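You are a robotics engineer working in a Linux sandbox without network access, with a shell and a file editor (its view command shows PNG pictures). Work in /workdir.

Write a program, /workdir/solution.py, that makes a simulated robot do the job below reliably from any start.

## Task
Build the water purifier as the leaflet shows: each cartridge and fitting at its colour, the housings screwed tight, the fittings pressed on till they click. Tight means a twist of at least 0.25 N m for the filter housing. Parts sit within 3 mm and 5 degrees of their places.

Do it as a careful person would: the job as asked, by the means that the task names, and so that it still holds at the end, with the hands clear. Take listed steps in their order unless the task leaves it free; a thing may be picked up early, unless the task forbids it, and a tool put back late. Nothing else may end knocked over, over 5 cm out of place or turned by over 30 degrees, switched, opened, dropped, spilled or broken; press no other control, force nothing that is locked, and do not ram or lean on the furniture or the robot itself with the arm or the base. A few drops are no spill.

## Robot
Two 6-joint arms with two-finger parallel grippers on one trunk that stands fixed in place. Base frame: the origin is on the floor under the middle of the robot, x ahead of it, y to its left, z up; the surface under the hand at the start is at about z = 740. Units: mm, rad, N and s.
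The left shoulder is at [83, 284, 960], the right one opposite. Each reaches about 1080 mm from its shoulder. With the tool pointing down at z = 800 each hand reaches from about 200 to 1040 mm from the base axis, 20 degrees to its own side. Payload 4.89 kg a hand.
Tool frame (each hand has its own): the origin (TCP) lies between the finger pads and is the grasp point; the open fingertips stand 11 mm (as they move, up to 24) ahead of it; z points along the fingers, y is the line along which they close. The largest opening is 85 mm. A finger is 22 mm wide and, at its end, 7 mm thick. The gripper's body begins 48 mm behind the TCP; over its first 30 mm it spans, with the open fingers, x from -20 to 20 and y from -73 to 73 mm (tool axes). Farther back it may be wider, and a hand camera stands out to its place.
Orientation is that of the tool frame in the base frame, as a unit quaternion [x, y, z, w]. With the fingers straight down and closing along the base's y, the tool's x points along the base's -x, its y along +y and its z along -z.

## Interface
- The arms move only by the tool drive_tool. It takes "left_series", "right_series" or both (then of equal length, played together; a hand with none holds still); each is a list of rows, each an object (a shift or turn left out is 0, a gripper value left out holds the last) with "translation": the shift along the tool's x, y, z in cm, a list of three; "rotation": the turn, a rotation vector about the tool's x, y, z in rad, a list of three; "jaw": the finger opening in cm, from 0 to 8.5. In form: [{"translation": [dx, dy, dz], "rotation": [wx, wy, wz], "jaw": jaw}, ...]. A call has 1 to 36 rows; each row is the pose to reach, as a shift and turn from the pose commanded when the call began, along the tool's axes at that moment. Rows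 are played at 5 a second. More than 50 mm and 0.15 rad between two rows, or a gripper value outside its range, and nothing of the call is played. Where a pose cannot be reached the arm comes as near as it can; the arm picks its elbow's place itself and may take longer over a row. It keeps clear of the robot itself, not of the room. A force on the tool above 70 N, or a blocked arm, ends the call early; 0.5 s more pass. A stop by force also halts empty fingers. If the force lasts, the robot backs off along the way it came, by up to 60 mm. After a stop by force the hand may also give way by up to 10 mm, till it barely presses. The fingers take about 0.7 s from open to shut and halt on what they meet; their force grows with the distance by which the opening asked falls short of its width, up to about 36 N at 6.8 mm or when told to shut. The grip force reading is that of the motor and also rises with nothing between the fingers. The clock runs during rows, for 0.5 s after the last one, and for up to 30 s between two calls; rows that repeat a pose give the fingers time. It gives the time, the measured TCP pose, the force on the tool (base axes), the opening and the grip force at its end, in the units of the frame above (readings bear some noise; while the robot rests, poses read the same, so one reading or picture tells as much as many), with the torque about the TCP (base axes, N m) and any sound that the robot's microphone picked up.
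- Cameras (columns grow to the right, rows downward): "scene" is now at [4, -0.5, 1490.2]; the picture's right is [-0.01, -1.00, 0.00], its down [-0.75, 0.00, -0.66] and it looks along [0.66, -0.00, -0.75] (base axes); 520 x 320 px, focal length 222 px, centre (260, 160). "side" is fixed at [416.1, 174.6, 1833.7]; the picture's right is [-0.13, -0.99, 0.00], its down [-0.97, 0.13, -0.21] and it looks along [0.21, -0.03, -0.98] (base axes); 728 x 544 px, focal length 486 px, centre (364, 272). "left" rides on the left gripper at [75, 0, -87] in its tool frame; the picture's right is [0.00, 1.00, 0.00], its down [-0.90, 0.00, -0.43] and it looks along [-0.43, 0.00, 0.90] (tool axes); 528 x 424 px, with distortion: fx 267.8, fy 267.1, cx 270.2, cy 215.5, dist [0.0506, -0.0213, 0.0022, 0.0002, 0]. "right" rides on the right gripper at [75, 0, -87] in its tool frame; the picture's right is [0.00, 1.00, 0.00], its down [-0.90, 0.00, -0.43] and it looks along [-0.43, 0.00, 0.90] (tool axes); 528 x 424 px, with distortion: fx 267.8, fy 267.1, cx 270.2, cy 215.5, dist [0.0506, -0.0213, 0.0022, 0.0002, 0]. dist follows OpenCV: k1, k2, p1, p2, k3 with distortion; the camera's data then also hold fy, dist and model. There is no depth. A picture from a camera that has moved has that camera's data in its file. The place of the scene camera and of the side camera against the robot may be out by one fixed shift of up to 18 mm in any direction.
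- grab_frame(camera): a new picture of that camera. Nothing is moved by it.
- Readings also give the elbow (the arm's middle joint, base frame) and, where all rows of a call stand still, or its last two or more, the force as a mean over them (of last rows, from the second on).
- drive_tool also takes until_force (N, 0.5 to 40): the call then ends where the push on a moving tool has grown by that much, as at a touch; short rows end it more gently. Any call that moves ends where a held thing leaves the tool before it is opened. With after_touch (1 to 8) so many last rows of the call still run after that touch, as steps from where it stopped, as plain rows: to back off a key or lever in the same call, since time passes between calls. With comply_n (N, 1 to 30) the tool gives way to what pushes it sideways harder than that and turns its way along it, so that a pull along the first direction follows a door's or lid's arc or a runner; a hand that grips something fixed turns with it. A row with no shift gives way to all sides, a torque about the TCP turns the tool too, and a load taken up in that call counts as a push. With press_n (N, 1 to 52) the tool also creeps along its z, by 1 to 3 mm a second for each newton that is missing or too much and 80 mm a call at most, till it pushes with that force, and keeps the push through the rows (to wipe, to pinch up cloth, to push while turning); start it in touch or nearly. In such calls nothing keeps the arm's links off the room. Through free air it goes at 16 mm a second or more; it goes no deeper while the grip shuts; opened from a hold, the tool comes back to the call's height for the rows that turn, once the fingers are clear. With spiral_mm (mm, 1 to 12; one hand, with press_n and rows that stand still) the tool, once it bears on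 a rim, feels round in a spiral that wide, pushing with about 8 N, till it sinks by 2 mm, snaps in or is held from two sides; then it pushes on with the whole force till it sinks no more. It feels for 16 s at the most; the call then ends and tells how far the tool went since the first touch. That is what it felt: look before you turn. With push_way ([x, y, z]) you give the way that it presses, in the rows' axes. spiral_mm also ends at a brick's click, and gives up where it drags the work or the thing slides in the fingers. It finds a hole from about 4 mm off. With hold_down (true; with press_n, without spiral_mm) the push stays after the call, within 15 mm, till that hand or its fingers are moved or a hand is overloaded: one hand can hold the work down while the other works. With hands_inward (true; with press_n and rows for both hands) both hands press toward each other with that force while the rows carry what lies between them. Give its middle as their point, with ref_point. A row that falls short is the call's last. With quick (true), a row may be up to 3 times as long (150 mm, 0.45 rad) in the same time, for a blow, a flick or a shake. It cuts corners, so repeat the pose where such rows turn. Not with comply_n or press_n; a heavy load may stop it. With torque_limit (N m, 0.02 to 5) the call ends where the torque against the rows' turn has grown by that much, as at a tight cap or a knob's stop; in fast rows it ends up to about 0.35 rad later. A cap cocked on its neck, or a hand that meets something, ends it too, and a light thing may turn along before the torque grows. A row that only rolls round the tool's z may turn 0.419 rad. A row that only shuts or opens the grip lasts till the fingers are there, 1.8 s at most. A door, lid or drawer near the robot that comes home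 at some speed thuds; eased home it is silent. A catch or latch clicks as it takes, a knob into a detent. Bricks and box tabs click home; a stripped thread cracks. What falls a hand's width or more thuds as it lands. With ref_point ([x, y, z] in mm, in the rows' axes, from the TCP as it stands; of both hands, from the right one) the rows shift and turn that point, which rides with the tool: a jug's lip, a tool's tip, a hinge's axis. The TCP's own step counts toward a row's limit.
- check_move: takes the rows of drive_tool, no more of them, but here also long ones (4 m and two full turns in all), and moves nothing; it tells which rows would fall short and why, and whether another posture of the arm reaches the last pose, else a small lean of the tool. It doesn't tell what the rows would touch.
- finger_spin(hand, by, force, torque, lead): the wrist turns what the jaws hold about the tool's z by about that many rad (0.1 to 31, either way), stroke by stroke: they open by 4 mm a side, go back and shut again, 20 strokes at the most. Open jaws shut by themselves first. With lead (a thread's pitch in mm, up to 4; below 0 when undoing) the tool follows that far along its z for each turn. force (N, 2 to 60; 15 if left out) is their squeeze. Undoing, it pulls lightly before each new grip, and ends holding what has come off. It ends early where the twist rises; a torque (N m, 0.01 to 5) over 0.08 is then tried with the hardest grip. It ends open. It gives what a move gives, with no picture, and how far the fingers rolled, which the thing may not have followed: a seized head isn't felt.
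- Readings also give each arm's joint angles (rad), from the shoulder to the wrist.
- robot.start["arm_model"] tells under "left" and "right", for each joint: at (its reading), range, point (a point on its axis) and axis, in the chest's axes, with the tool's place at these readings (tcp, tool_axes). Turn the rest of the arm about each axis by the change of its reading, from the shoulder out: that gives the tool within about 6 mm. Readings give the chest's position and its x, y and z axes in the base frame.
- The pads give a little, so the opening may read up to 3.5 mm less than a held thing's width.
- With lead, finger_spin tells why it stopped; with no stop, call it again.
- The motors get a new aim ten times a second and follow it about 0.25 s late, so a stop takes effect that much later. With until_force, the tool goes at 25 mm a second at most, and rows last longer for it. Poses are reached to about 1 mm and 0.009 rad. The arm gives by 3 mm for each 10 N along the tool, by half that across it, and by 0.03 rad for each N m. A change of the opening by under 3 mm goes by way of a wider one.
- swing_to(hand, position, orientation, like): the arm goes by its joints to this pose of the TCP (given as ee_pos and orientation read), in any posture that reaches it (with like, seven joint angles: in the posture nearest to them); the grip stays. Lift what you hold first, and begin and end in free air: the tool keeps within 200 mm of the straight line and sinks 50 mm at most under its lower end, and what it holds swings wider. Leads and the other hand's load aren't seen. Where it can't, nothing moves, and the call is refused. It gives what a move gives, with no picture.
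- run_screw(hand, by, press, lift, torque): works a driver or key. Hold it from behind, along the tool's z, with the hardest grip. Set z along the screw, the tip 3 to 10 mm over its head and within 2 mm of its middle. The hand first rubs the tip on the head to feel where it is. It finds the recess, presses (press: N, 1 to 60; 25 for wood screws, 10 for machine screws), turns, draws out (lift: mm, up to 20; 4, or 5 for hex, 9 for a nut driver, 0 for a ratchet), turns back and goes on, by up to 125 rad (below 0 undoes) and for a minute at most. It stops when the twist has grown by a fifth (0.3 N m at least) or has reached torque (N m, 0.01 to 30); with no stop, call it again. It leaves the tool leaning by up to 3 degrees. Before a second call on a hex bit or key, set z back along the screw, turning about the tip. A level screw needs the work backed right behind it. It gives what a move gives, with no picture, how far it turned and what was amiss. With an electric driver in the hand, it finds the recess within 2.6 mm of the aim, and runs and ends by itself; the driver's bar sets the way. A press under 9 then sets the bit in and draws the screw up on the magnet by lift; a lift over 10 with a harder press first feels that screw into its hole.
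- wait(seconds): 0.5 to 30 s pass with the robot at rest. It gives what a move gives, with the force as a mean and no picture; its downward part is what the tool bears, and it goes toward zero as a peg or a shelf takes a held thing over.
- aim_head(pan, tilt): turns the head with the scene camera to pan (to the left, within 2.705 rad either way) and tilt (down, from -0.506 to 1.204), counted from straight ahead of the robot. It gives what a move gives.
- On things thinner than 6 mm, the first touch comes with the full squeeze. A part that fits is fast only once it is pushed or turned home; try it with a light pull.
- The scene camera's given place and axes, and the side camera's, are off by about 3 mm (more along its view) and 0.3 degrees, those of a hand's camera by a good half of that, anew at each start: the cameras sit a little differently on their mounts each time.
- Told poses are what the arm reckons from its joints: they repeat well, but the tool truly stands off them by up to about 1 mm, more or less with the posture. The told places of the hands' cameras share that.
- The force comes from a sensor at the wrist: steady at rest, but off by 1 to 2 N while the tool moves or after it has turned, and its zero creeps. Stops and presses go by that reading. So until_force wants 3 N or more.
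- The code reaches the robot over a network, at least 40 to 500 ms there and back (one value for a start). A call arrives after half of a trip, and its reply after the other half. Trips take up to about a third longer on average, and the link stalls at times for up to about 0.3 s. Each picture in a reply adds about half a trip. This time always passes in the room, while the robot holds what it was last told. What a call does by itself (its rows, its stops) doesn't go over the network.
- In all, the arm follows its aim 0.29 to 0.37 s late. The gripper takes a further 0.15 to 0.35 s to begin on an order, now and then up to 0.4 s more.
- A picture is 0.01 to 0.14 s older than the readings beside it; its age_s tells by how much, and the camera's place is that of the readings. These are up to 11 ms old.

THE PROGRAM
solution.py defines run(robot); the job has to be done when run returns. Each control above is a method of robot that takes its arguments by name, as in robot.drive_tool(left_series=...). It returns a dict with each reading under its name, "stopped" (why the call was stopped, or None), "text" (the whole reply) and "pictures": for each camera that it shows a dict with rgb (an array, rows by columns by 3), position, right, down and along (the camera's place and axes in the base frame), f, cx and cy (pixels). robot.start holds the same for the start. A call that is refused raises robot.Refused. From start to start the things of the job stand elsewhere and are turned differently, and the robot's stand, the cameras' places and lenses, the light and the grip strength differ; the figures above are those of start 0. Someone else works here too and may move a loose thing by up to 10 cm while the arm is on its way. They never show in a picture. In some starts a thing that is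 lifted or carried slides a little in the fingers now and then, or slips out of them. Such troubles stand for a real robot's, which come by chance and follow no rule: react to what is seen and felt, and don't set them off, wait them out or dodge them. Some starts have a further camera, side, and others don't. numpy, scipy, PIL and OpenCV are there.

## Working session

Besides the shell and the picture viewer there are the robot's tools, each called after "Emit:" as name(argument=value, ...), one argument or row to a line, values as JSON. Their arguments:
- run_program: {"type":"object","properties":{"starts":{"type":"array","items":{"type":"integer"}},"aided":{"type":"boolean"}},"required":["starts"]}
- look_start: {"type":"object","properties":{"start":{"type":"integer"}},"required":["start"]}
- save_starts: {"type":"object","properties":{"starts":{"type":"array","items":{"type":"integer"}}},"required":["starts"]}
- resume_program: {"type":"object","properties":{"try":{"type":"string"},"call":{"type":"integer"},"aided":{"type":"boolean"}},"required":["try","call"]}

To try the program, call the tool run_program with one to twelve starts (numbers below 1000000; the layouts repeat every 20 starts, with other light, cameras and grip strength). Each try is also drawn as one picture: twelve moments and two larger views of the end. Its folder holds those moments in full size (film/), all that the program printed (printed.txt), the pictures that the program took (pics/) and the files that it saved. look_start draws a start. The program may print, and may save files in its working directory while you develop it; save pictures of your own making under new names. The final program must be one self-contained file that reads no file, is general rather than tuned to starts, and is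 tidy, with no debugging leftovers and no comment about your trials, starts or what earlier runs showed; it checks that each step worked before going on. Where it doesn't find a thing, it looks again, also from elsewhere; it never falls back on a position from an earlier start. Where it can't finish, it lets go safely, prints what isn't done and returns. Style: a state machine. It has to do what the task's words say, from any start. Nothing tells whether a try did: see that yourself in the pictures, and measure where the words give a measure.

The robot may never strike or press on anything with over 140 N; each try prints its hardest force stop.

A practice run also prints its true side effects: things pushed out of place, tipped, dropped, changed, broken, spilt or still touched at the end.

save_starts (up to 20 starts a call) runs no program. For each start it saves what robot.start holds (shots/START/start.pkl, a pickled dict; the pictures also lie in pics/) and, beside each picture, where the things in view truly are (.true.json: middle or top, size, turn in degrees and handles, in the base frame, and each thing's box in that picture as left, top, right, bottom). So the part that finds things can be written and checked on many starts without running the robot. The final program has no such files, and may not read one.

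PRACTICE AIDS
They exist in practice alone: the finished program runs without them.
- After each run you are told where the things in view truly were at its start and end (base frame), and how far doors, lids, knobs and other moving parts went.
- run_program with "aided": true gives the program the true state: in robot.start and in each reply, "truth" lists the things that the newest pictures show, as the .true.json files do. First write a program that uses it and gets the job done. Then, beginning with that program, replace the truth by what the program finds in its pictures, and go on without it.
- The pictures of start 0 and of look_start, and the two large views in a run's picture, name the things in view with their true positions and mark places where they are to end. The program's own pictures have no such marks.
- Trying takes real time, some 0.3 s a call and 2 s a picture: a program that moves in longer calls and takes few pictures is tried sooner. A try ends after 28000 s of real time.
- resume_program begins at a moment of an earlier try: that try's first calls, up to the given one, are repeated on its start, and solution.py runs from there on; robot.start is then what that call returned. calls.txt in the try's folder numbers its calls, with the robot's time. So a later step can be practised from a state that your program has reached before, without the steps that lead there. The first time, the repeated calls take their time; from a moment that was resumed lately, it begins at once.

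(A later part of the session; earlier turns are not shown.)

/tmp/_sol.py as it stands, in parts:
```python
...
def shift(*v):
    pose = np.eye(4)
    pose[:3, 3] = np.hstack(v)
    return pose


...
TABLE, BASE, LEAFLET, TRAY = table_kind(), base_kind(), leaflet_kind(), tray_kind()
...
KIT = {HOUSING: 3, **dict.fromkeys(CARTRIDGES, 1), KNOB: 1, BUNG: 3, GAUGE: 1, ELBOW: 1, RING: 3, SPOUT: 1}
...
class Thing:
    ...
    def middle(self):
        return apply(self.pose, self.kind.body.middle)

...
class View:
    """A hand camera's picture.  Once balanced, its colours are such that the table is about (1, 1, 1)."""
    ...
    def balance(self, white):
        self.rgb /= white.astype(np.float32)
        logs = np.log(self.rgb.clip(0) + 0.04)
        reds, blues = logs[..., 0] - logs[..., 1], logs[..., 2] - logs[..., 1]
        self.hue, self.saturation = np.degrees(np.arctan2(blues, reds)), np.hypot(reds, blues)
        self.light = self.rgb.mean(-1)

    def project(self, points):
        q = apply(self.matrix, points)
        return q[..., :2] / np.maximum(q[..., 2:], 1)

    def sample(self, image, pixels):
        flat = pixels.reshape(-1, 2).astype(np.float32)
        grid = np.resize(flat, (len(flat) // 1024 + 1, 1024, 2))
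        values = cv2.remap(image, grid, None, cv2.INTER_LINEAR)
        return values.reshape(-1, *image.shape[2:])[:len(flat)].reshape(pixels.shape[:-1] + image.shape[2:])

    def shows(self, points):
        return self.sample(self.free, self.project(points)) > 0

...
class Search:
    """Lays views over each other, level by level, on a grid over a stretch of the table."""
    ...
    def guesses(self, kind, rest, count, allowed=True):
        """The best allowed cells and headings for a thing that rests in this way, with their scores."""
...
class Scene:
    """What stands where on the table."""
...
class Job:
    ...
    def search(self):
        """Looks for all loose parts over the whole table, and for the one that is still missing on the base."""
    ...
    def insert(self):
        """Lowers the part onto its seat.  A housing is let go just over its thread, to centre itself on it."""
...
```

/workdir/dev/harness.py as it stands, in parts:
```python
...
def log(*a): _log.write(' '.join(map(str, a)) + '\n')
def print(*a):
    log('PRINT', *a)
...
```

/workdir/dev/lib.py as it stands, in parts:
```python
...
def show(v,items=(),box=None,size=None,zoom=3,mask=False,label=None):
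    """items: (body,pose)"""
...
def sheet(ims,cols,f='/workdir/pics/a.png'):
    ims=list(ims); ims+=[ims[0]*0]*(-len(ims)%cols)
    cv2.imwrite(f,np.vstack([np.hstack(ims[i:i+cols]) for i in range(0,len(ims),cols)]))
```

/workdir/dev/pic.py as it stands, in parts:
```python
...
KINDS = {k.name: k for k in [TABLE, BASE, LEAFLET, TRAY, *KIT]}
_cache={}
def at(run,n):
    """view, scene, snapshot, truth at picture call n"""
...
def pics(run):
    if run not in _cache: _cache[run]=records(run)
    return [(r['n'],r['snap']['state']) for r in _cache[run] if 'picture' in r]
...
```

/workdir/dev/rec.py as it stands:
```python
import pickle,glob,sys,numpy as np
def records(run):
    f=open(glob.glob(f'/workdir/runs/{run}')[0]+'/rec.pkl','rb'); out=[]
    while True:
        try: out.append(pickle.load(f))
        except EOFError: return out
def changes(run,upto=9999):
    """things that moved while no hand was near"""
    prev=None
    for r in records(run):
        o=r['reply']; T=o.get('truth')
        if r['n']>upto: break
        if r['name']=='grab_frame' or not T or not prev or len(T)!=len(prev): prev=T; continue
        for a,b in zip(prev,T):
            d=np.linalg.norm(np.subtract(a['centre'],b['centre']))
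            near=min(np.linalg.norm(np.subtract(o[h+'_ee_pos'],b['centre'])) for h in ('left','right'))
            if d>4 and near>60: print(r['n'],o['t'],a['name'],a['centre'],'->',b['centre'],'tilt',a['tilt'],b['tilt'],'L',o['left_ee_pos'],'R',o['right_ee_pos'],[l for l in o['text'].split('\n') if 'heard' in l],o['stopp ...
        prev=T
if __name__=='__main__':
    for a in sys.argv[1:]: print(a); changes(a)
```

Emit:
run_program(
  starts=[61,62,63,64,65,66,68,69],
  aided=true,
)

```text
start 61: the program ran to its end; ended at 1079 s after 564 calls; force stops 0; side effects: none; picture: runs/020_start61/film.png
truly, at the start (base frame, mm): purifier base middle [633.0, 41.0, 768.0], turned -100.0 degrees; sealing ring middle [533.0, 430.0, 754.0], turned -90.0 degrees; sediment cartridge middle [708.0, -460.0, 785.0], turned 165.0 degrees; top bung middle [737.0, 211.0, 754.0], turned 31.0 degrees; sealing ring middle [533.0, 340.0, 754.0], turned -90.0 degrees; carbon cartridge middle [692.0, -182.0, 789.0], turned 29.0 degrees; top bung middle [483.0, 154.0, 750.0], turned -90.0 degrees; sealing ring middle [533.0, 250.0, 754.0], turned -90.0 degrees; membrane cartridge middle [766.0, -262.0, 789.0], turned -56.0 degrees; top bung middle [632.0, 569.0, 750.0], turned 48.0 degrees; filter housing middle [867.0, 474.0, 797.0], turned -161.0 degrees; filter housing middle [696.0, 393.0, 801.0], turned 38.0 degrees; filter housing middle [752.0, 287.0, 801.0], turned 33.0 degrees; inlet elbow middle [470.0, -258.0, 756.0], turned 154.0 degrees; pressure gauge middle [590.0, -227.0, 758.0], turned -118.0 degrees; tap knob middle [487.0, -53.0, 753.0], turned -145.0 degrees
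truly, at the end (base frame, mm): purifier base middle [632.0, 40.0, 768.0], turned -99.0 degrees; sealing ring middle [648.0, -47.0, 773.0], turned -119.0 degrees; sediment cartridge middle [675.0, 118.0, 829.0], turned -131.0 degrees; top bung middle [649.0, -48.0, 874.0], turned 9.0 degrees; sealing ring middle [675.0, 119.0, 773.0], turned -115.0 degrees; carbon cartridge middle [662.0, 35.0, 829.0], turned 45.0 degrees; top bung middle [676.0, 118.0, 874.0], turned -99.0 degrees; sealing ring middle [662.0, 36.0, 773.0], turned -115.0 degrees; membrane cartridge middle [649.0, -48.0, 829.0], turned -35.0 degrees; top bung middle [662.0, 35.0, 874.0], turned -6.0 degrees; filter housing middle [648.0, -47.0, 832.0], turned 167.0 degrees; filter housing middle [675.0, 119.0, 832.0], turned 8.0 degrees; filter housing middle [662.0, 36.0, 832.0], turned 7.0 degrees; inlet elbow middle [470.0, -258.0, 756.0], turned 154.0 degrees; pressure gauge middle [598.0, 80.0, 787.0], turned -97.0 degrees; tap knob middle [587.0, 13.0, 786.0], turned 115.0 degrees
END t=1078.6 left=['spout', 'inlet elbow']

start 62: the program ran to its end; ended at 437 s after 184 calls; force stops 0; side effects: none; picture: runs/020_start62/film.png
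truly, at the start (base frame, mm): purifier base middle [763.0, -160.0, 768.0], turned -90.0 degrees; sealing ring middle [633.0, 230.0, 754.0], turned -90.0 degrees; sediment cartridge middle [818.0, -533.0, 789.0], turned 89.0 degrees; top bung middle [587.0, 316.0, 750.0], turned 65.0 degrees; sealing ring middle [633.0, 140.0, 754.0], turned -90.0 degrees; carbon cartridge middle [766.0, -372.0, 789.0], turned -164.0 degrees; top bung middle [899.0, -22.0, 750.0], turned 171.0 degrees; sealing ring middle [633.0, 50.0, 754.0], turned -90.0 degrees; membrane cartridge middle [1008.0, -433.0, 785.0], turned 122.0 degrees; top bung middle [666.0, -217.0, 750.0], turned 124.0 degrees; filter housing middle [775.0, 312.0, 797.0], turned 28.0 degrees; filter housing middle [809.0, 151.0, 801.0], turned 16.0 degrees; filter housing middle [795.0, 41.0, 801.0], turned -53.0 degrees; inlet elbow middle [645.0, -420.0, 760.0], turned 149.0 degrees; pressure gauge middle [582.0, -135.0, 754.0], turned -59.0 degrees; tap knob middle [562.0, -360.0, 753.0], turned 51.0 degrees
truly, at the end (base frame, mm): purifier base middle [763.0, -159.0, 768.0], turned -90.0 degrees; sealing ring middle [794.0, -244.0, 773.0], turned -119.0 degrees; sediment cartridge middle [818.0, -533.0, 789.0], turned 89.0 degrees; top bung middle [587.0, 316.0, 750.0], turned 65.0 degrees; sealing ring middle [793.0, -75.0, 773.0], turned -105.0 degrees; carbon cartridge middle [766.0, -372.0, 789.0], turned -164.0 degrees; top bung middle [899.0, -22.0, 750.0], turned 171.0 degrees; sealing ring middle [793.0, -159.0, 773.0], turned -105.0 degrees; membrane cartridge middle [1008.0, -433.0, 785.0], turned 122.0 degrees; top bung middle [666.0, -217.0, 750.0], turned 124.0 degrees; filter housing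 middle [775.0, 312.0, 797.0], turned 28.0 degrees; filter housing middle [809.0, 151.0, 801.0], turned 16.0 degrees; filter housing middle [795.0, 41.0, 801.0], turned -53.0 degrees; inlet elbow middle [645.0, -420.0, 760.0], turned 149.0 degrees; pressure gauge middle [582.0, -135.0, 754.0], turned -59.0 degrees; tap knob middle [562.0, -360.0, 753.0], turned 51.0 degrees
END t=436.6 left=['sediment cartridge', 'carbon cartridge', 'membrane cartridge', 'top bung', 'top bung', 'top bung', 'filter housing', 'filter housing', 'filter housing', 'tap knob', 'pressure gauge', 'spout', 'inlet elbow']

start 63: the program ran to its end; ended at 564 s after 271 calls; force stops 0; side effects: none; picture: runs/020_start63/film.png
truly, at the start (base frame, mm): purifier base middle [738.0, -106.0, 768.0], turned -87.0 degrees; sealing ring middle [586.0, 277.0, 754.0], turned -89.0 degrees; sediment cartridge middle [909.0, -483.0, 785.0], turned 38.0 degrees; top bung middle [486.0, 57.0, 750.0], turned -30.0 degrees; sealing ring middle [588.0, 187.0, 754.0], turned -89.0 degrees; carbon cartridge middle [786.0, -349.0, 789.0], turned -127.0 degrees; top bung middle [676.0, 303.0, 754.0], turned -167.0 degrees; sealing ring middle [589.0, 97.0, 754.0], turned -89.0 degrees; membrane cartridge middle [755.0, -487.0, 789.0], turned 32.0 degrees; top bung middle [511.0, 229.0, 750.0], turned 27.0 degrees; filter housing middle [794.0, 300.0, 801.0], turned 40.0 degrees; filter housing middle [670.0, 147.0, 801.0], turned 115.0 degrees; filter housing middle [785.0, 84.0, 801.0], turned -22.0 degrees; inlet elbow middle [531.0, -453.0, 760.0], turned 48.0 degrees; pressure gauge middle [606.0, -21.0, 754.0], turned -179.0 degrees; tap knob middle [594.0, -209.0,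 753.0], turned 86.0 degrees
truly, at the end (base frame, mm): purifier base middle [738.0, -106.0, 768.0], turned -87.0 degrees; sealing ring middle [772.0, -188.0, 773.0], turned -131.0 degrees; sediment cartridge middle [763.0, -20.0, 829.0], turned 71.0 degrees; top bung middle [764.0, -21.0, 874.0], turned -43.0 degrees; sealing ring middle [764.0, -21.0, 773.0], turned -101.0 degrees; carbon cartridge middle [769.0, -105.0, 829.0], turned -117.0 degrees; top bung middle [768.0, -105.0, 874.0], turned 166.0 degrees; sealing ring middle [768.0, -105.0, 773.0], turned -116.0 degrees; membrane cartridge middle [772.0, -189.0, 829.0], turned 50.0 degrees; top bung middle [728.0, -77.0, 784.0], turned -49.0 degrees; filter housing middle [794.0, 300.0, 801.0], turned 40.0 degrees; filter housing middle [670.0, 147.0, 801.0], turned 115.0 degrees; filter housing middle [785.0, 84.0, 801.0], turned -22.0 degrees; inlet elbow middle [531.0, -453.0, 760.0], turned 48.0 degrees; pressure gauge middle [606.0, -21.0, 754.0], turned -179.0 degrees; tap knob middle [594.0, -209.0, 753.0], turned 86.0 degrees
END t=564.4 left=['top bung', 'filter housing', 'filter housing', 'filter housing', 'tap knob', 'pressure gauge', 'spout', 'inlet elbow']

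start 64: the program ran to its end; ended at 1306 s after 611 calls; force stops 0; side effects: none; picture: runs/020_start64/film.png
truly, at the start (base frame, mm): purifier base middle [540.0, 65.0, 768.0], turned -20.0 degrees; sealing ring middle [433.0, 430.0, 754.0], turned -90.0 degrees; sediment cartridge middle [535.0, -327.0, 789.0], turned -115.0 degrees; top bung middle [347.0, 178.0, 750.0], turned -44.0 degrees; sealing ring middle [433.0, 340.0, 754.0], turned -90.0 degrees; carbon cartridge middle [561.0, -139.0, 789.0], turned -56.0 degrees; top bung middle [524.0, 522.0, 750.0], turned 155.0 degrees; sealing ring middle [433.0, 250.0, 754.0], turned -90.0 degrees; membrane cartridge middle [795.0, -264.0, 785.0], turned -42.0 degrees; top bung middle [560.0, 462.0, 754.0], turned 141.0 degrees; filter housing middle [754.0, 405.0, 797.0], turned -177.0 degrees; filter housing middle [530.0, 387.0, 801.0], turned -10.0 degrees; filter housing middle [524.0, 297.0, 801.0], turned -163.0 degrees; inlet elbow middle [401.0, -267.0, 760.0], turned 108.0 degrees; pressure gauge middle [396.0, -453.0, 754.0], turned -55.0 degrees; tap knob middle [363.0, 126.0, 753.0], turned 8.0 degrees
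truly, at the end (base frame, mm): purifier base middle [540.0, 65.0, 768.0], turned -20.0 degrees; sealing ring middle [629.0, 66.0, 773.0], turned -144.0 degrees; sediment cartridge middle [471.0, 122.0, 829.0], turned -77.0 degrees; top bung middle [471.0, 122.0, 874.0], turned -49.0 degrees; sealing ring middle [550.0, 94.0, 773.0], turned 91.0 degrees; carbon cartridge middle [550.0, 93.0, 829.0], turned 58.0 degrees; top bung middle [550.0, 93.0, 874.0], turned 108.0 degrees; sealing ring middle [470.0, 122.0, 773.0], turned -89.0 degrees; membrane cartridge middle [629.0, 66.0, 829.0], turned -16.0 degrees; top bung middle [629.0, 65.0, 874.0], turned 110.0 degrees; filter housing middle [629.0, 66.0, 832.0], turned 0.0 degrees; filter housing middle [471.0, 122.0, 832.0], turned -45.0 degrees; filter housing middle [550.0, 94.0, 832.0], turned 175.0 degrees; inlet elbow middle [440.0, -108.0, 753.0], turned -128.0 degrees; pressure gauge middle [494.0, 39.0, 787.0], turned -19.0 degrees; tap knob middle [559.0, 16.0, 786.0], turned 4.0 degrees
END t=1305.4 left=['inlet elbow']

start 65: the program ran to its end; ended at 1054 s after 531 calls; force stops 0; side effects: none; picture: runs/020_start65/film.png
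truly, at the start (base frame, mm): purifier base middle [566.0, -45.0, 768.0], turned 0.0 degrees; sealing ring middle [483.0, 380.0, 754.0], turned -90.0 degrees; sediment cartridge middle [536.0, -408.0, 789.0], turned -101.0 degrees; top bung middle [401.0, 239.0, 750.0], turned -29.0 degrees; sealing ring middle [483.0, 290.0, 754.0], turned -90.0 degrees; carbon cartridge middle [568.0, -231.0, 789.0], turned -108.0 degrees; top bung middle [398.0, 313.0, 750.0], turned -145.0 degrees; sealing ring middle [483.0, 200.0, 754.0], turned -90.0 degrees; membrane cartridge middle [644.0, -277.0, 789.0], turned 51.0 degrees; top bung middle [569.0, 88.0, 750.0], turned 107.0 degrees; filter housing middle [791.0, 371.0, 797.0], turned -148.0 degrees; filter housing middle [662.0, 318.0, 801.0], turned 144.0 degrees; filter housing middle [659.0, 193.0, 801.0], turned -34.0 degrees; inlet elbow middle [677.0, -211.0, 760.0], turned 47.0 degrees; pressure gauge middle [759.0, -413.0, 755.0], turned -85.0 degrees; tap knob middle [421.0, -328.0, 757.0], turned -57.0 degrees
truly, at the end (base frame, mm): purifier base middle [565.0, -45.0, 768.0], turned 0.0 degrees; sealing ring middle [649.0, -14.0, 773.0], turned -134.0 degrees; sediment cartridge middle [481.0, -15.0, 829.0], turned -56.0 degrees; top bung middle [649.0, -14.0, 874.0], turned -66.0 degrees; sealing ring middle [565.0, -15.0, 773.0], turned -120.0 degrees; carbon cartridge middle [566.0, -15.0, 829.0], turned -92.0 degrees; top bung middle [566.0, -16.0, 874.0], turned -175.0 degrees; sealing ring middle [481.0, -16.0, 773.0], turned -104.0 degrees; membrane cartridge middle [649.0, -14.0, 829.0], turned 79.0 degrees; top bung middle [481.0, -15.0, 874.0], turned 111.0 degrees; filter housing middle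 [481.0, -16.0, 832.0], turned 161.0 degrees; filter housing middle [565.0, -15.0, 832.0], turned 107.0 degrees; filter housing middle [649.0, -14.0, 832.0], turned 152.0 degrees; inlet elbow middle [677.0, -211.0, 761.0], turned 47.0 degrees; pressure gauge middle [532.0, -85.0, 787.0], turned 2.0 degrees; tap knob middle [600.0, -85.0, 786.0], turned -71.0 degrees
END t=1054.0 left=['spout', 'inlet elbow']

start 66: the program ran to its end; ended at 421 s after 183 calls; force stops 0; side effects: none; picture: runs/020_start66/film.png
truly, at the start (base frame, mm): purifier base middle [716.0, -128.0, 768.0], turned -2.0 degrees; sealing ring middle [618.0, 253.0, 754.0], turned -92.0 degrees; sediment cartridge middle [772.0, -644.0, 785.0], turned -120.0 degrees; top bung middle [670.0, 186.0, 754.0], turned 174.0 degrees; sealing ring middle [614.0, 163.0, 754.0], turned -92.0 degrees; carbon cartridge middle [807.0, -328.0, 789.0], turned -170.0 degrees; top bung middle [822.0, 96.0, 754.0], turned 105.0 degrees; sealing ring middle [610.0, 73.0, 754.0], turned -92.0 degrees; membrane cartridge middle [926.0, -399.0, 785.0], turned 31.0 degrees; top bung middle [736.0, 289.0, 754.0], turned 174.0 degrees; filter housing middle [745.0, 377.0, 797.0], turned -148.0 degrees; filter housing middle [749.0, 166.0, 801.0], turned 128.0 degrees; filter housing middle [1019.0, 173.0, 797.0], turned -95.0 degrees; inlet elbow middle [683.0, -611.0, 756.0], turned 155.0 degrees; pressure gauge middle [562.0, -493.0, 754.0], turned 41.0 degrees; tap knob middle [548.0, -437.0, 753.0], turned 30.0 degrees
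truly, at the end (base frame, mm): purifier base middle [716.0, -128.0, 768.0], turned -2.0 degrees; sealing ring middle [717.0, -98.0, 773.0], turned -124.0 degrees; sediment cartridge middle [634.0, -95.0, 829.0], turned -76.0 degrees; top bung middle [670.0, 186.0, 754.0], turned 174.0 degrees; sealing ring middle [632.0, -95.0, 773.0], turned -109.0 degrees; carbon cartridge middle [792.0, -230.0, 777.0], turned -162.0 degrees; top bung middle [822.0, 96.0, 754.0], turned 105.0 degrees; sealing ring middle [800.0, -101.0, 773.0], turned -109.0 degrees; membrane cartridge middle [926.0, -399.0, 785.0], turned 31.0 degrees; top bung middle [736.0, 289.0, 754.0], turned 174.0 degrees; filter housing middle [745.0, 377.0, 797.0], turned -148.0 degrees; filter housing middle [749.0, 166.0, 801.0], turned 128.0 degrees; filter housing middle [1019.0, 173.0, 797.0], turned -95.0 degrees; inlet elbow middle [683.0, -611.0, 756.0], turned 155.0 degrees; pressure gauge middle [562.0, -493.0, 754.0], turned 41.0 degrees; tap knob middle [548.0, -437.0, 753.0], turned 30.0 degrees
END t=421.2 left=['carbon cartridge', 'membrane cartridge', 'top bung', 'top bung', 'top bung', 'filter housing', 'filter housing', 'filter housing', 'tap knob', 'pressure gauge', 'spout', 'inlet elbow']

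start 68: the program ran to its end; ended at 322 s after 137 calls; force stops 0; side effects: none; picture: runs/020_start68/film.png
truly, at the start (base frame, mm): purifier base middle [736.0, -176.0, 768.0], turned -17.0 degrees; sealing ring middle [633.0, 230.0, 754.0], turned -90.0 degrees; sediment cartridge middle [902.0, -664.0, 785.0], turned 88.0 degrees; top bung middle [550.0, 73.0, 750.0], turned 130.0 degrees; sealing ring middle [633.0, 140.0, 754.0], turned -90.0 degrees; carbon cartridge middle [755.0, -438.0, 789.0], turned 27.0 degrees; top bung middle [641.0, 337.0, 750.0], turned -121.0 degrees; sealing ring middle [633.0, 50.0, 754.0], turned -90.0 degrees; membrane cartridge middle [984.0, -476.0, 785.0], turned 153.0 degrees; top bung middle [740.0, 326.0, 750.0], turned -133.0 degrees; filter housing middle [1005.0, 211.0, 797.0], turned 148.0 degrees; filter housing middle [806.0, 183.0, 801.0], turned 85.0 degrees; filter housing middle [774.0, 41.0, 801.0], turned -76.0 degrees; inlet elbow middle [552.0, -246.0, 756.0], turned -55.0 degrees; pressure gauge middle [776.0, -339.0, 758.0], turned -132.0 degrees; tap knob middle [696.0, -580.0, 757.0], turned -120.0 degrees
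truly, at the end (base frame, mm): purifier base middle [735.0, -176.0, 768.0], turned -17.0 degrees; sealing ring middle [664.0, -123.0, 773.0], turned -123.0 degrees; sediment cartridge middle [902.0, -664.0, 785.0], turned 88.0 degrees; top bung middle [550.0, 73.0, 750.0], turned 130.0 degrees; sealing ring middle [659.0, -5.0, 753.0], turned 161.0 degrees; carbon cartridge middle [755.0, -438.0, 789.0], turned 27.0 degrees; top bung middle [641.0, 337.0, 750.0], turned -121.0 degrees; sealing ring middle [744.0, -148.0, 773.0], turned -110.0 degrees; membrane cartridge middle [984.0, -476.0, 785.0], turned 153.0 degrees; top bung middle [740.0, 326.0, 750.0], turned -133.0 degrees; filter housing middle [1005.0, 211.0, 797.0], turned 148.0 degrees; filter housing middle [806.0, 183.0, 801.0], turned 86.0 degrees; filter housing middle [774.0, 41.0, 801.0], turned -76.0 degrees; inlet elbow middle [552.0, -246.0, 756.0], turned -55.0 degrees; pressure gauge middle [776.0, -339.0, 758.0], turned -132.0 degrees; tap knob middle [696.0, -580.0, 757.0], turned -120.0 degrees
END t=322.3 left=['sealing ring', 'sediment cartridge', 'carbon cartridge', 'membrane cartridge', 'top bung', 'top bung', 'top bung', 'filter housing', 'filter housing', 'filter housing', 'tap knob', 'pressure gauge', 'spout', 'inlet elbow']

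start 69: the program ran to its end; ended at 1334 s after 571 calls; force stops 0; side effects: none; picture: runs/020_start69/film.png
truly, at the start (base frame, mm): purifier base middle [629.0, -3.0, 768.0], turned 175.0 degrees; sealing ring middle [563.0, 357.0, 754.0], turned -87.0 degrees; sediment cartridge middle [934.0, -499.0, 785.0], turned -89.0 degrees; top bung middle [866.0, 354.0, 750.0], turned -111.0 degrees; sealing ring middle [568.0, 267.0, 754.0], turned -87.0 degrees; carbon cartridge middle [760.0, -223.0, 789.0], turned 172.0 degrees; top bung middle [671.0, 519.0, 750.0], turned -107.0 degrees; sealing ring middle [572.0, 177.0, 754.0], turned -87.0 degrees; membrane cartridge middle [737.0, -383.0, 789.0], turned -4.0 degrees; top bung middle [674.0, 145.0, 754.0], turned 139.0 degrees; filter housing middle [713.0, 378.0, 801.0], turned 144.0 degrees; filter housing middle [720.0, 276.0, 801.0], turned 145.0 degrees; filter housing middle [791.0, 178.0, 801.0], turned 28.0 degrees; inlet elbow middle [587.0, -211.0, 760.0], turned -63.0 degrees; pressure gauge middle [508.0, -395.0, 754.0], turned 104.0 degrees; tap knob middle [607.0, -110.0, 753.0], turned 91.0 degrees
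truly, at the end (base frame, mm): purifier base middle [629.0, -3.0, 768.0], turned 175.0 degrees; sealing ring middle [543.0, -26.0, 773.0], turned -120.0 degrees; sediment cartridge middle [711.0, -40.0, 829.0], turned -104.0 degrees; top bung middle [544.0, -21.0, 882.0], turned 150.0 degrees; sealing ring middle [626.0, -33.0, 773.0], turned -107.0 degrees; carbon cartridge middle [627.0, -33.0, 829.0], turned -163.0 degrees; top bung middle [711.0, -41.0, 874.0], turned -157.0 degrees; sealing ring middle [710.0, -40.0, 773.0], turned -107.0 degrees; membrane cartridge middle [542.0, -25.0, 829.0], turned 32.0 degrees; top bung middle [627.0, -33.0, 874.0], turned 116.0 degrees; filter housing middle [710.0, -40.0, 832.0], turned 100.0 degrees; filter housing middle [543.0, -26.0, 843.0], turned -46.0 degrees; filter housing middle [626.0, -33.0, 832.0], turned 1.0 degrees; inlet elbow middle [587.0, -211.0, 760.0], turned -63.0 degrees; pressure gauge middle [508.0, -395.0, 754.0], turned 104.0 degrees; tap knob middle [607.0, -110.0, 753.0], turned 91.0 degrees
END t=1333.6 left=['filter housing', 'tap knob', 'pressure gauge', 'spout', 'inlet elbow']
```

```bash
cd /workdir && cat > dev/story.py <<'E'
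import re,sys,glob
for a in sys.argv[1:]:
  for f in sorted(glob.glob(f'/workdir/runs/{a}*/log.txt')):
    print('==',f.split('/')[-2]); cur=[]; name=''
    def flush(ok):
        s=' '.join(cur)
        if re.search('!|FIND|SEARCH|DETOUR|CENTRE',s): print('  ',name,first,s[:900],ok)
        cur.clear()
    for l in open(f):
        m=re.match(r'([A-Z_]+) \[(.*?)\] call (\d+)',l)
        if m:
            if not cur: first=m[3]; cur.append(':')
            name=m[2]
            if m[1] in('FIND','SEARCH','CENTRE','INSPECT'): cur.append(m[1]+m[3])
        elif l.startswith('PRINT done'): flush('OK')
        elif l.startswith('PRINT') and 'not done' not in l: cur.append('!'+re.sub(r'stopped in row.*?: |; the comm.*|the ','',l[6:].strip())[:50]+'!')
        elif 'plan ' in l: m=re.search(r'plan (\w).*cost ([\d.]+) .*lean (\S+) (\w+)',l); cur.append(f'{m[1]}{float(m[2]):.0f}({m[3]}){"DETOUR"*(m[4]!="mount")}')
        elif 'Traceback' in l: cur.append('!CRASH')
    flush('FAILED')
E
python dev/story.py 020
```

```text
== 020_start61
   sealing ring 29 : l4(0/0) !carry: INJECTED slip! FIND39 l4(0/0) !grasp: fingers met something! FIND51 l4(0/0) OK
   sealing ring 70 : l4(10/0) !grasp: fingers met something! FIND77 l6(10/0) !grasp: fingers did not get sealing ring! FIND91 l4(0/0) OK
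   sediment cartridge 111 : r0(0/0) !carry: INJECTED slip! FIND123 r0(0/0) OK
   filter housing 224 : l0(0/0) l0(0/0) CENTRE246 OK
   filter housing 274 : l0(0/0) l0(0/0) CENTRE294 OK
   filter housing 330 : l0(0/0) !carry: INJECTED slip! FIND340 l13(0/0)DETOUR l8(45/45) CENTRE377 OK
   tap knob 405 : l20(45/45)DETOUR !carry: INJECTED slip! FIND417 l6(41/30) OK
   spout 453 : l3(14/10) !carry: INJECTED slip! FIND465 SEARCH470 SEARCH483 l24(30/30)DETOUR FIND503 l18(5/5)DETOUR FIND511 l17(5/5)DETOUR FIND517 l17(5/5)DETOUR FIND525 l17(5/5)DETOUR FIND531 l18(5/5)DETOUR FIND539 l17(5/5)DETOUR FIND547 l18(5/5)DETOUR FIND553 l17(5/5)DETOUR FIND559 FAILED
== 020_start62
   sealing ring 0 : r4(0/0) !carry: INJECTED slip! FIND24 r4(0/0) OK
   sediment cartridge 75 : SEARCH75 SEARCH93 SEARCH111 SEARCH129 SEARCH147 SEARCH165 FAILED
== 020_start63
   carbon cartridge 79 : r0(0/0) !carry: INJECTED slip! FIND89 INSPECT93 r0(0/0) OK
   top bung 161 : r6(0/0) !carry: INJECTED slip! FIND172 INSPECT176 SEARCH180 SEARCH198 SEARCH216 SEARCH234 SEARCH252 FAILED
== 020_start64
   sealing ring 30 : r4(0/0) !carry: INJECTED slip! FIND40 INSPECT44 l4(0/0) OK
   sealing ring 100 : r0(0/0) !carry: INJECTED slip! FIND110 INSPECT114 !a sealing ring has left its seat! SEARCH118 r6(0/0) !align: arm fell short of its aim! OK
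   carbon cartridge 155 : INSPECT155 SEARCH159 l21(30/30)DETOUR l9(30/60) OK
   filter housing 273 : l0(0/0) !carry: held thing left tool! FIND283 l0(0/0) CENTRE306 OK
   filter housing 334 : l0(0/0) !carry: INJECTED slip! FIND344 l0(0/0) CENTRE367 OK
   filter housing 396 : l12(0/0)DETOUR l8(45/45) CENTRE429 OK
   pressure gauge 474 : r1(0/0) !carry: INJECTED slip! FIND486 r1(0/0) OK
   inlet elbow 525 : l2(0/0) !carry: INJECTED slip! FIND536 SEARCH540 SEARCH553 SEARCH567 SEARCH581 SEARCH595 FAILED
== 020_start65
   sealing ring 30 : r4(0/0) !carry: INJECTED slip! FIND40 INSPECT44 r4(0/0) OK
   carbon cartridge 99 : r0(0/0) !carry: INJECTED slip! FIND109 INSPECT113 r0(0/0) OK
   filter housing 194 : r0(0/0) !carry: INJECTED slip! FIND205 SEARCH209 INSPECT222 l0(0/0) CENTRE247 OK
   pressure gauge 375 : r11(19/45)DETOUR !carry: INJECTED slip! FIND388 r24(45/45)DETOUR r13(45/45)DETOUR r1(0/0) r1(0/0) OK
   spout 439 : l2(4/0) !carry: INJECTED slip! FIND452 SEARCH456 INSPECT469 SEARCH474 SEARCH487 SEARCH501 SEARCH515 FAILED
== 020_start66
   carbon cartridge 78 : r0(0/0) !carry: INJECTED slip! FIND88 SEARCH92 INSPECT110 SEARCH114 SEARCH127 SEARCH146 SEARCH164 FAILED
== 020_start68
   sealing ring 0 : r4(0/0) !carry: INJECTED slip! FIND24 r4(0/0) OK
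   sealing ring 60 : r4(0/0) FIND62 SEARCH66 SEARCH79 SEARCH93 SEARCH107 SEARCH121 FAILED
== 020_start69
   sediment cartridge 63 : r1(0/0) !carry: INJECTED slip! FIND75 r13(30/60) OK
   top bung 142 : l4(0/0) !carry: INJECTED slip! FIND152 l6(0/0) OK
   top bung 172 : l17(0/0)DETOUR r16(45/45)DETOUR r4(0/0) OK
   filter housing 301 : l0(0/0) !carry: INJECTED slip! FIND311 INSPECT315 l8(45/45) l10(45/45) FIND337 SEARCH341 INSPECT359 r0(0/0) FIND366 r1(9/0) CENTRE389 !screw: housing does not draw tight! INSPECT441 CENTRE449 !screw: housing does not draw tight! INSPECT501 CENTRE509 !screw: housing does not draw tight! FAILED
```

```bash
cd /workdir && sed -n '/^SURVEY/,/^CHOOSE/p' runs/020_start62/log.txt | grep "^     [a-z]" | cut -c1-110; cat > dev/lost.py <<'E'
"""lost.py RUN KINDNAME N...: crops round the true places of unmounted things of that kind"""
from pic import *
def crops(run,name,ns,size=260,pick=None):
    ims=[]
    for n in ns:
        v,S,sn,T=at(run,n); T=[r for r in _cache[run] if r['n']==n][0]['reply'].get('truth') or T
        c=[t for t in T if t['name']==name]
        if pick is not None: c=[dict(centre=pick,tilt='')]
        for t in c[:1]:
            p=np.array(t['centre'],float)
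            if not v.shows(p[None])[0]: continue
            uv=v.project(p); s=268*(KINDS[name].body.extent+18)/np.linalg.norm(v.eye-p)
            ims.append(show(v,[],box=(uv[0]-s,uv[1]-s,uv[0]+s,uv[1]+s),size=size,label=f"{run[-2:]} {n} {t['tilt']}"))
    return ims
from pic import _cache
E
cat > /tmp/t3.py <<'E'
import sys; sys.path.insert(0,'/workdir/dev')
from lost import *
def ns(run,a,b): return [n for n,s in pics(run) if a<=n<=b]
ims=[]
for run,name,a,b,pick in (('020_start62','sediment cartridge',0,13,None),('020_start68','sealing ring',62,80,(659,-5,753)),('020_start63','top bung',172,180,(728,-77,784)),('020_start64','inlet elbow',536,553,None),('020_start66','carbon cartridge',88,110,None)):
    c=crops(run,name,ns(run,a,b),pick=pick)[:5]; ims+=c+[c[0]*0]*(5-len(c))
sheet(ims,5)
E
OMP_NUM_THREADS=1 python /tmp/t3.py
```

```text
     base [ 762.1 -161.2  769.5] ERR[-0.9 -1.2  1.5] tilt 0/0 yaw -89.9/-90.0
     leaflet [1038.8 -173.7  871. ] 
     tray [ 731.5 -457.6  747. ] 
     tray [730.6 138.3 747. ] 
     filter housing [808.5 149.4 801.6] ERR[-0.5 -1.6  0.6] tilt 0/0
     filter housing [794.4  39.3 801.6] ERR[-0.6 -1.7  0.6] tilt 0/0
     filter housing [774.4 311.  797.6] ERR[-0.6 -1.   0.6] tilt 0/0
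     carbon cartridge [ 765.  -372.8  789.3] ERR[-1.  -0.8  0.3] tilt 0/0
     membrane cartridge [1006.6 -434.2  785.3] ERR[-1.4 -1.2  0.3] tilt 0/0
     tap knob [ 561.4 -361.4  753.8] ERR[-0.6 -1.4  0.8] tilt 0/0
     top bung [ 665.3 -218.2  750.2] ERR[-0.7 -1.2  0.2] tilt 0/0
     top bung [587.  315.1 750.2] ERR[-0.  -0.9  0.2] tilt 0/0
     top bung [897.7 -23.4 750.2] ERR[-1.3 -1.4  0.2] tilt 0/0
     pressure gauge [ 581.4 -136.4  754.9] ERR[-0.6 -1.4  0.9] tilt 0/0 yaw -60.0/-59.0
     inlet elbow [ 644.2 -421.3  760.4] ERR[-0.8 -1.3  0.4] tilt 0/0 yaw 147.2/149.0
     sealing ring [632.   49.  754.5] ERR[-1.  -1.   0.5] tilt 0/0
     sealing ring [631.9 229.5 754.5] ERR[-1.1 -0.5  0.5] tilt 0/0
     sealing ring [631.9 139.1 754.5] ERR[-1.1 -0.9  0.5] tilt 0/0
     spout [ 720.5 -489.6  808.1] 
```

View /workdir/pics/a.png

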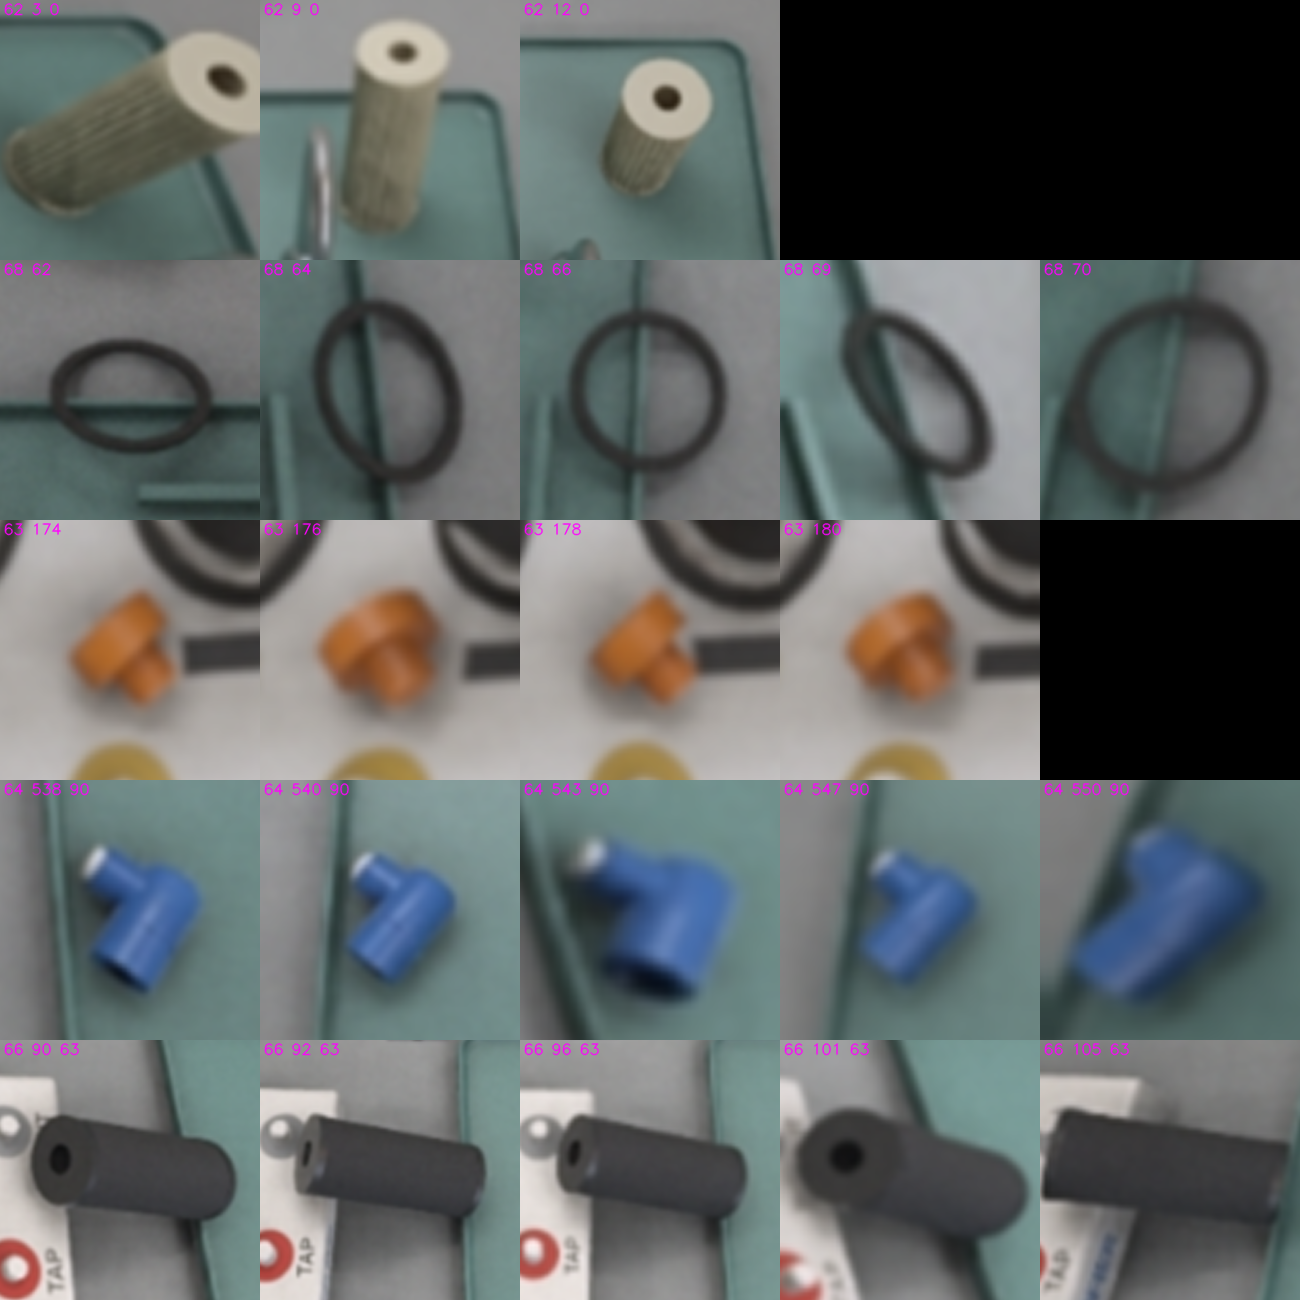

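```bash
cd /workdir && cat > dev/surveys.py <<'E'
"""collects the survey pictures of all runs into dev/sv/START.pkl"""
from pic import *
import pic
os.makedirs('/workdir/dev/sv',exist_ok=True)
def load(st):
    d=pickle.load(open(f'/workdir/dev/sv/{st}.pkl','rb')); V=[]
    for p,h,tool in d['pics']:
        p=dict(p); p['rgb']=cv2.imdecode(p['png'],1); v=View(p,*tool,d['cams'][h][0]); v.balance(d['cams'][h][1]); v.hand=h; V.append(v)
    S=Scene(); S.table=d['table']; S.things=[Thing(KINDS[a],b.copy(),m) for a,b,m in d['things']]
    return V,S,d['truth']
def starts(): return sorted(int(os.path.basename(f)[:-4]) for f in glob.glob('/workdir/dev/sv/*.pkl'))
if __name__=='__main__':
    for p in sorted(glob.glob('/workdir/runs/*/rec.pkl')):
        run=p.split('/')[-2]; st=run.split('start')[1]; f=f'/workdir/dev/sv/{st}.pkl'
        if os.path.exists(f) or run<'017': continue
        R=records(run); P=[r for r in R if 'picture' in r]; sv=[r for r in P if r['snap']['state']=='survey']
        if not sv: continue
        sn=pickle.load(open(min(glob.glob(f'/workdir/runs/{run}/snap*.pkl'),key=lambda f:int(f.split('snap')[1][:-4])),'rb'))
        pickle.dump(dict(pics=[(r['picture'],r['args']['camera'],r['snap']['tools'][r['args']['camera']]) for r in sv[-8:]],cams=sn['cams'],table=sn['table'],things=sn['things'],truth=max((r['reply'].get('truth') or [] for r in R[:12]),key=len)),open(f,'wb'))
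    print(starts())
E
cd dev; OMP_NUM_THREADS=1 python surveys.py; ls; du -sh /workdir/runs; df -h /workdir | tail -1; cat > /tmp/t4.py <<'E'
import sys; sys.path.insert(0,'/workdir/dev')
from surveys import *
for st in starts():
    V,S,T=load(st); out=[]
    for kind in KIT:
        sc=[]
        for t in T:
            if t['name']==kind.name and t['tilt']<3:
                c=np.array(t['centre'],float); se=Search(V,c[:2]-70,c[:2]+70,3,[x for x in S.things if x.kind in(BASE,LEAFLET)])
                sc.append(next(se.guesses(kind,shift(0,0,c[2]-kind.body.middle[2]),1,np.linalg.norm(se.points[...,:2]-c[:2],axis=-1)<12))[0])
        if sc: out.append(f'{kind.name[:4]} {min(sc):.2f}')
    c=np.array([t for t in T if t['name']=='sediment cartridge'][0]['centre'],float)
    hs=[(v.hand[0],int(v.sample(v.hue,v.project(c[None]))[0]),round(float(v.sample(v.saturation,v.project(c[None]))[0]),2)) for v in V if v.shows(c[None])[0]]
    print(st,' '.join(out),' '.join(f'{a}{b}/{c}' for a,b,c in hs))
E
OMP_NUM_THREADS=1 python /tmp/t4.py
```

```text
[21, 22, 26, 27, 28, 31, 33, 34, 38, 39, 43, 44, 45, 47, 49, 50, 51, 52, 55, 56, 57, 60, 61, 62, 63, 64, 65, 66, 68, 69]
brief.sh
cal0.pkl
cal0_left.pkl
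cal0_right.pkl
data.py
e1.py
ed.py
fitbase.py
fitbase2.py
fitfinger.py
fitparts.py
geo.py
harness.py
lib.py
lost.py
mock.py
models0.py
p1.py
pic.py
plans.sh
qs.py
rec.py
scene21.pkl
scene22.pkl
scene23.pkl
scene24.pkl
scene25.pkl
scene26.pkl
scene27.pkl
scene28.pkl
scene29.pkl
scene30.pkl
scene31.pkl
scene32.pkl
scene33.pkl
scene34.pkl
scene35.pkl
scene36.pkl
scene37.pkl
scene38.pkl
scene39.pkl
scene40.pkl
seg.sh
slips.py
story.py
surveys.py
sv
t1.py
t2.py
t3.py
t4.py
t5.py
t6.py
t7.py
t8.py
t9.py
top.py
tr.py
truth.py
x1.py
x2.py
x3.py
x3a.py
x3b.py
x3c.py
x4.py
x5.py
x6.py
xlib.py
xlib2.py
3.3G	/workdir/runs
/dev/vda        252G  5.4G   76G   7% /
21 filt 0.81 sedi 0.55 carb 0.63 memb 0.80 top  0.84 pres 0.62 inle 0.89 seal 0.94 r-80/0.16 r-77/0.18 r-71/0.19 r-76/0.21
22 filt 0.75 sedi 0.80 carb 0.66 memb 0.76 tap  0.91 top  0.78 pres 0.89 inle 0.93 seal 1.04 r-79/0.2 r-74/0.16 r-70/0.12
26 filt 0.77 sedi 0.81 carb 0.68 memb 0.81 tap  0.89 top  0.85 pres 0.88 inle 0.90 seal 1.10 r-71/0.14 r-77/0.14
27 filt 0.79 sedi 0.82 carb 0.74 memb 0.79 tap  0.91 top  0.86 pres 0.67 inle 0.81 seal 1.02 r-83/0.2 r-79/0.18 r-77/0.14 r-32/0.26
28 filt 0.78 sedi 0.78 carb 0.68 memb 0.83 tap  0.90 top  0.80 pres 0.85 inle 0.80 seal 0.94 r-73/0.14 r-78/0.16
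31 filt 0.68 sedi 0.83 carb 0.65 memb 0.80 tap  0.91 top  0.69 pres 0.78 inle 0.90 seal 0.98 r-76/0.18 r-69/0.18 r-70/0.14
33 filt 0.74 sedi 0.76 carb 0.64 memb 0.83 tap  0.87 top  0.74 pres 0.64 inle 0.90 seal 1.09 r-75/0.16
34 filt 0.76 sedi 0.64 carb 0.71 memb 0.81 tap  0.88 top  0.62 pres 0.65 inle 0.87 seal 0.93 r-74/0.19 r-73/0.15 r-177/0.01
38 filt 0.71 sedi 0.81 carb 0.66 memb 0.84 tap  0.88 top  0.92 pres 0.85 inle 0.90 seal 1.00 r-71/0.18 r-73/0.2
39 filt 0.68 sedi 0.80 carb 0.62 memb 0.78 tap  0.91 top  0.65 pres 0.71 inle 0.90 seal 1.03 r-77/0.18 r-73/0.17 r-75/0.17
43 filt 0.80 sedi 0.83 carb 0.64 memb 0.85 tap  0.95 top  0.84 pres 0.86 inle 0.87 seal 1.07 r-78/0.16 r-78/0.11 r-78/0.12
44 filt 0.70 sedi 0.77 carb 0.67 memb 0.83 tap  0.91 top  0.55 pres 0.73 inle 0.88 seal 0.98 r-86/0.18 r-68/0.18
45 filt 0.80 sedi 0.68 carb 0.71 memb 0.80 tap  0.87 top  0.84 inle 0.94 seal 0.95 r-83/0.19 r-76/0.09
47 filt 0.80 sedi 0.82 carb 0.67 memb 0.80 tap  0.90 top  0.85 pres 0.75 inle 0.80 seal 1.07 r-83/0.19 r-82/0.19 r-78/0.18 r-56/0.21
49 filt 0.73 sedi 0.81 carb 0.64 memb 0.84 tap  0.94 top  0.79 pres 0.69 inle 0.90 seal 1.07 r-73/0.21 r-70/0.18 r-72/0.21
50 filt 0.79 sedi 0.81 carb 0.69 memb 0.84 tap  0.93 top  0.84 pres 0.66 inle 0.88 seal 1.00 r-75/0.19 r-76/0.18 r-76/0.17
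51 filt 0.73 sedi 0.82 carb 0.74 memb 0.80 tap  0.91 top  0.66 pres 0.77 inle 0.90 seal 0.95 r-76/0.18 r-76/0.18 r-72/0.18 r-70/0.14
52 filt 0.74 sedi 0.58 carb 0.64 memb 0.81 tap  0.95 top  0.58 pres 0.82 inle 0.76 seal 1.03 r-89/0.18 r-67/0.2 r-76/0.06
55 filt 0.67 sedi 0.83 carb 0.64 memb 0.84 tap  0.85 top  0.71 pres 0.71 inle 0.90 seal 1.02 r-78/0.17 r-73/0.2 r-64/0.1
56 filt 0.71 sedi 0.80 carb 0.76 memb 0.82 tap  0.90 top  0.64 pres 0.77 inle 0.74 seal 1.02 r-78/0.17 r-74/0.15 r-67/0.1
57 filt 0.72 sedi 0.74 carb 0.66 memb 0.87 tap  0.91 top  0.86 pres 0.86 inle 0.85 seal 1.04 r-72/0.18
60 filt 0.80 sedi 0.57 carb 0.72 memb 0.83 tap  0.94 top  0.77 pres 0.73 inle 0.91 seal 1.05 r-75/0.13 r-80/0.17 l-136/0.13 r-74/0.08
61 filt 0.83 sedi 0.88 carb 0.65 memb 0.82 top  0.84 pres 0.79 inle 0.91 seal 0.92 r-84/0.18 r-82/0.14 r-75/0.13 r-60/0.3
62 filt 0.77 sedi 0.72 carb 0.65 memb 0.77 tap  0.91 top  0.75 pres 0.84 inle 0.91 seal 1.07 r-88/0.21 r-81/0.2 r-70/0.1
63 filt 0.78 sedi 0.82 carb 0.63 memb 0.85 tap  0.94 top  0.82 pres 0.75 inle 0.87 seal 1.00 r-77/0.2 r-75/0.19 r-74/0.19
64 filt 0.69 sedi 0.76 carb 0.68 memb 0.82 tap  0.91 top  0.55 pres 0.67 inle 0.89 seal 1.06 r-83/0.17 r-70/0.18
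65 filt 0.76 sedi 0.73 carb 0.67 memb 0.81 tap  0.87 top  0.83 inle 0.94 seal 0.97 r-87/0.19 r-67/0.12
66 filt 0.80 sedi 0.81 carb 0.68 memb 0.81 tap  0.88 top  0.83 pres 0.88 inle 0.91 seal 1.04 r-73/0.12 r-77/0.15
68 filt 0.77 sedi 0.77 carb 0.67 memb 0.83 tap  0.90 top  0.85 pres 0.84 inle 0.81 seal 1.09 r-68/0.18 r-73/0.19
69 filt 0.74 sedi 0.83 carb 0.66 memb 0.82 tap  0.91 top  0.72 pres 0.71 inle 0.87 seal 0.88 r-74/0.19 r-70/0.2 r-72/0.2
```

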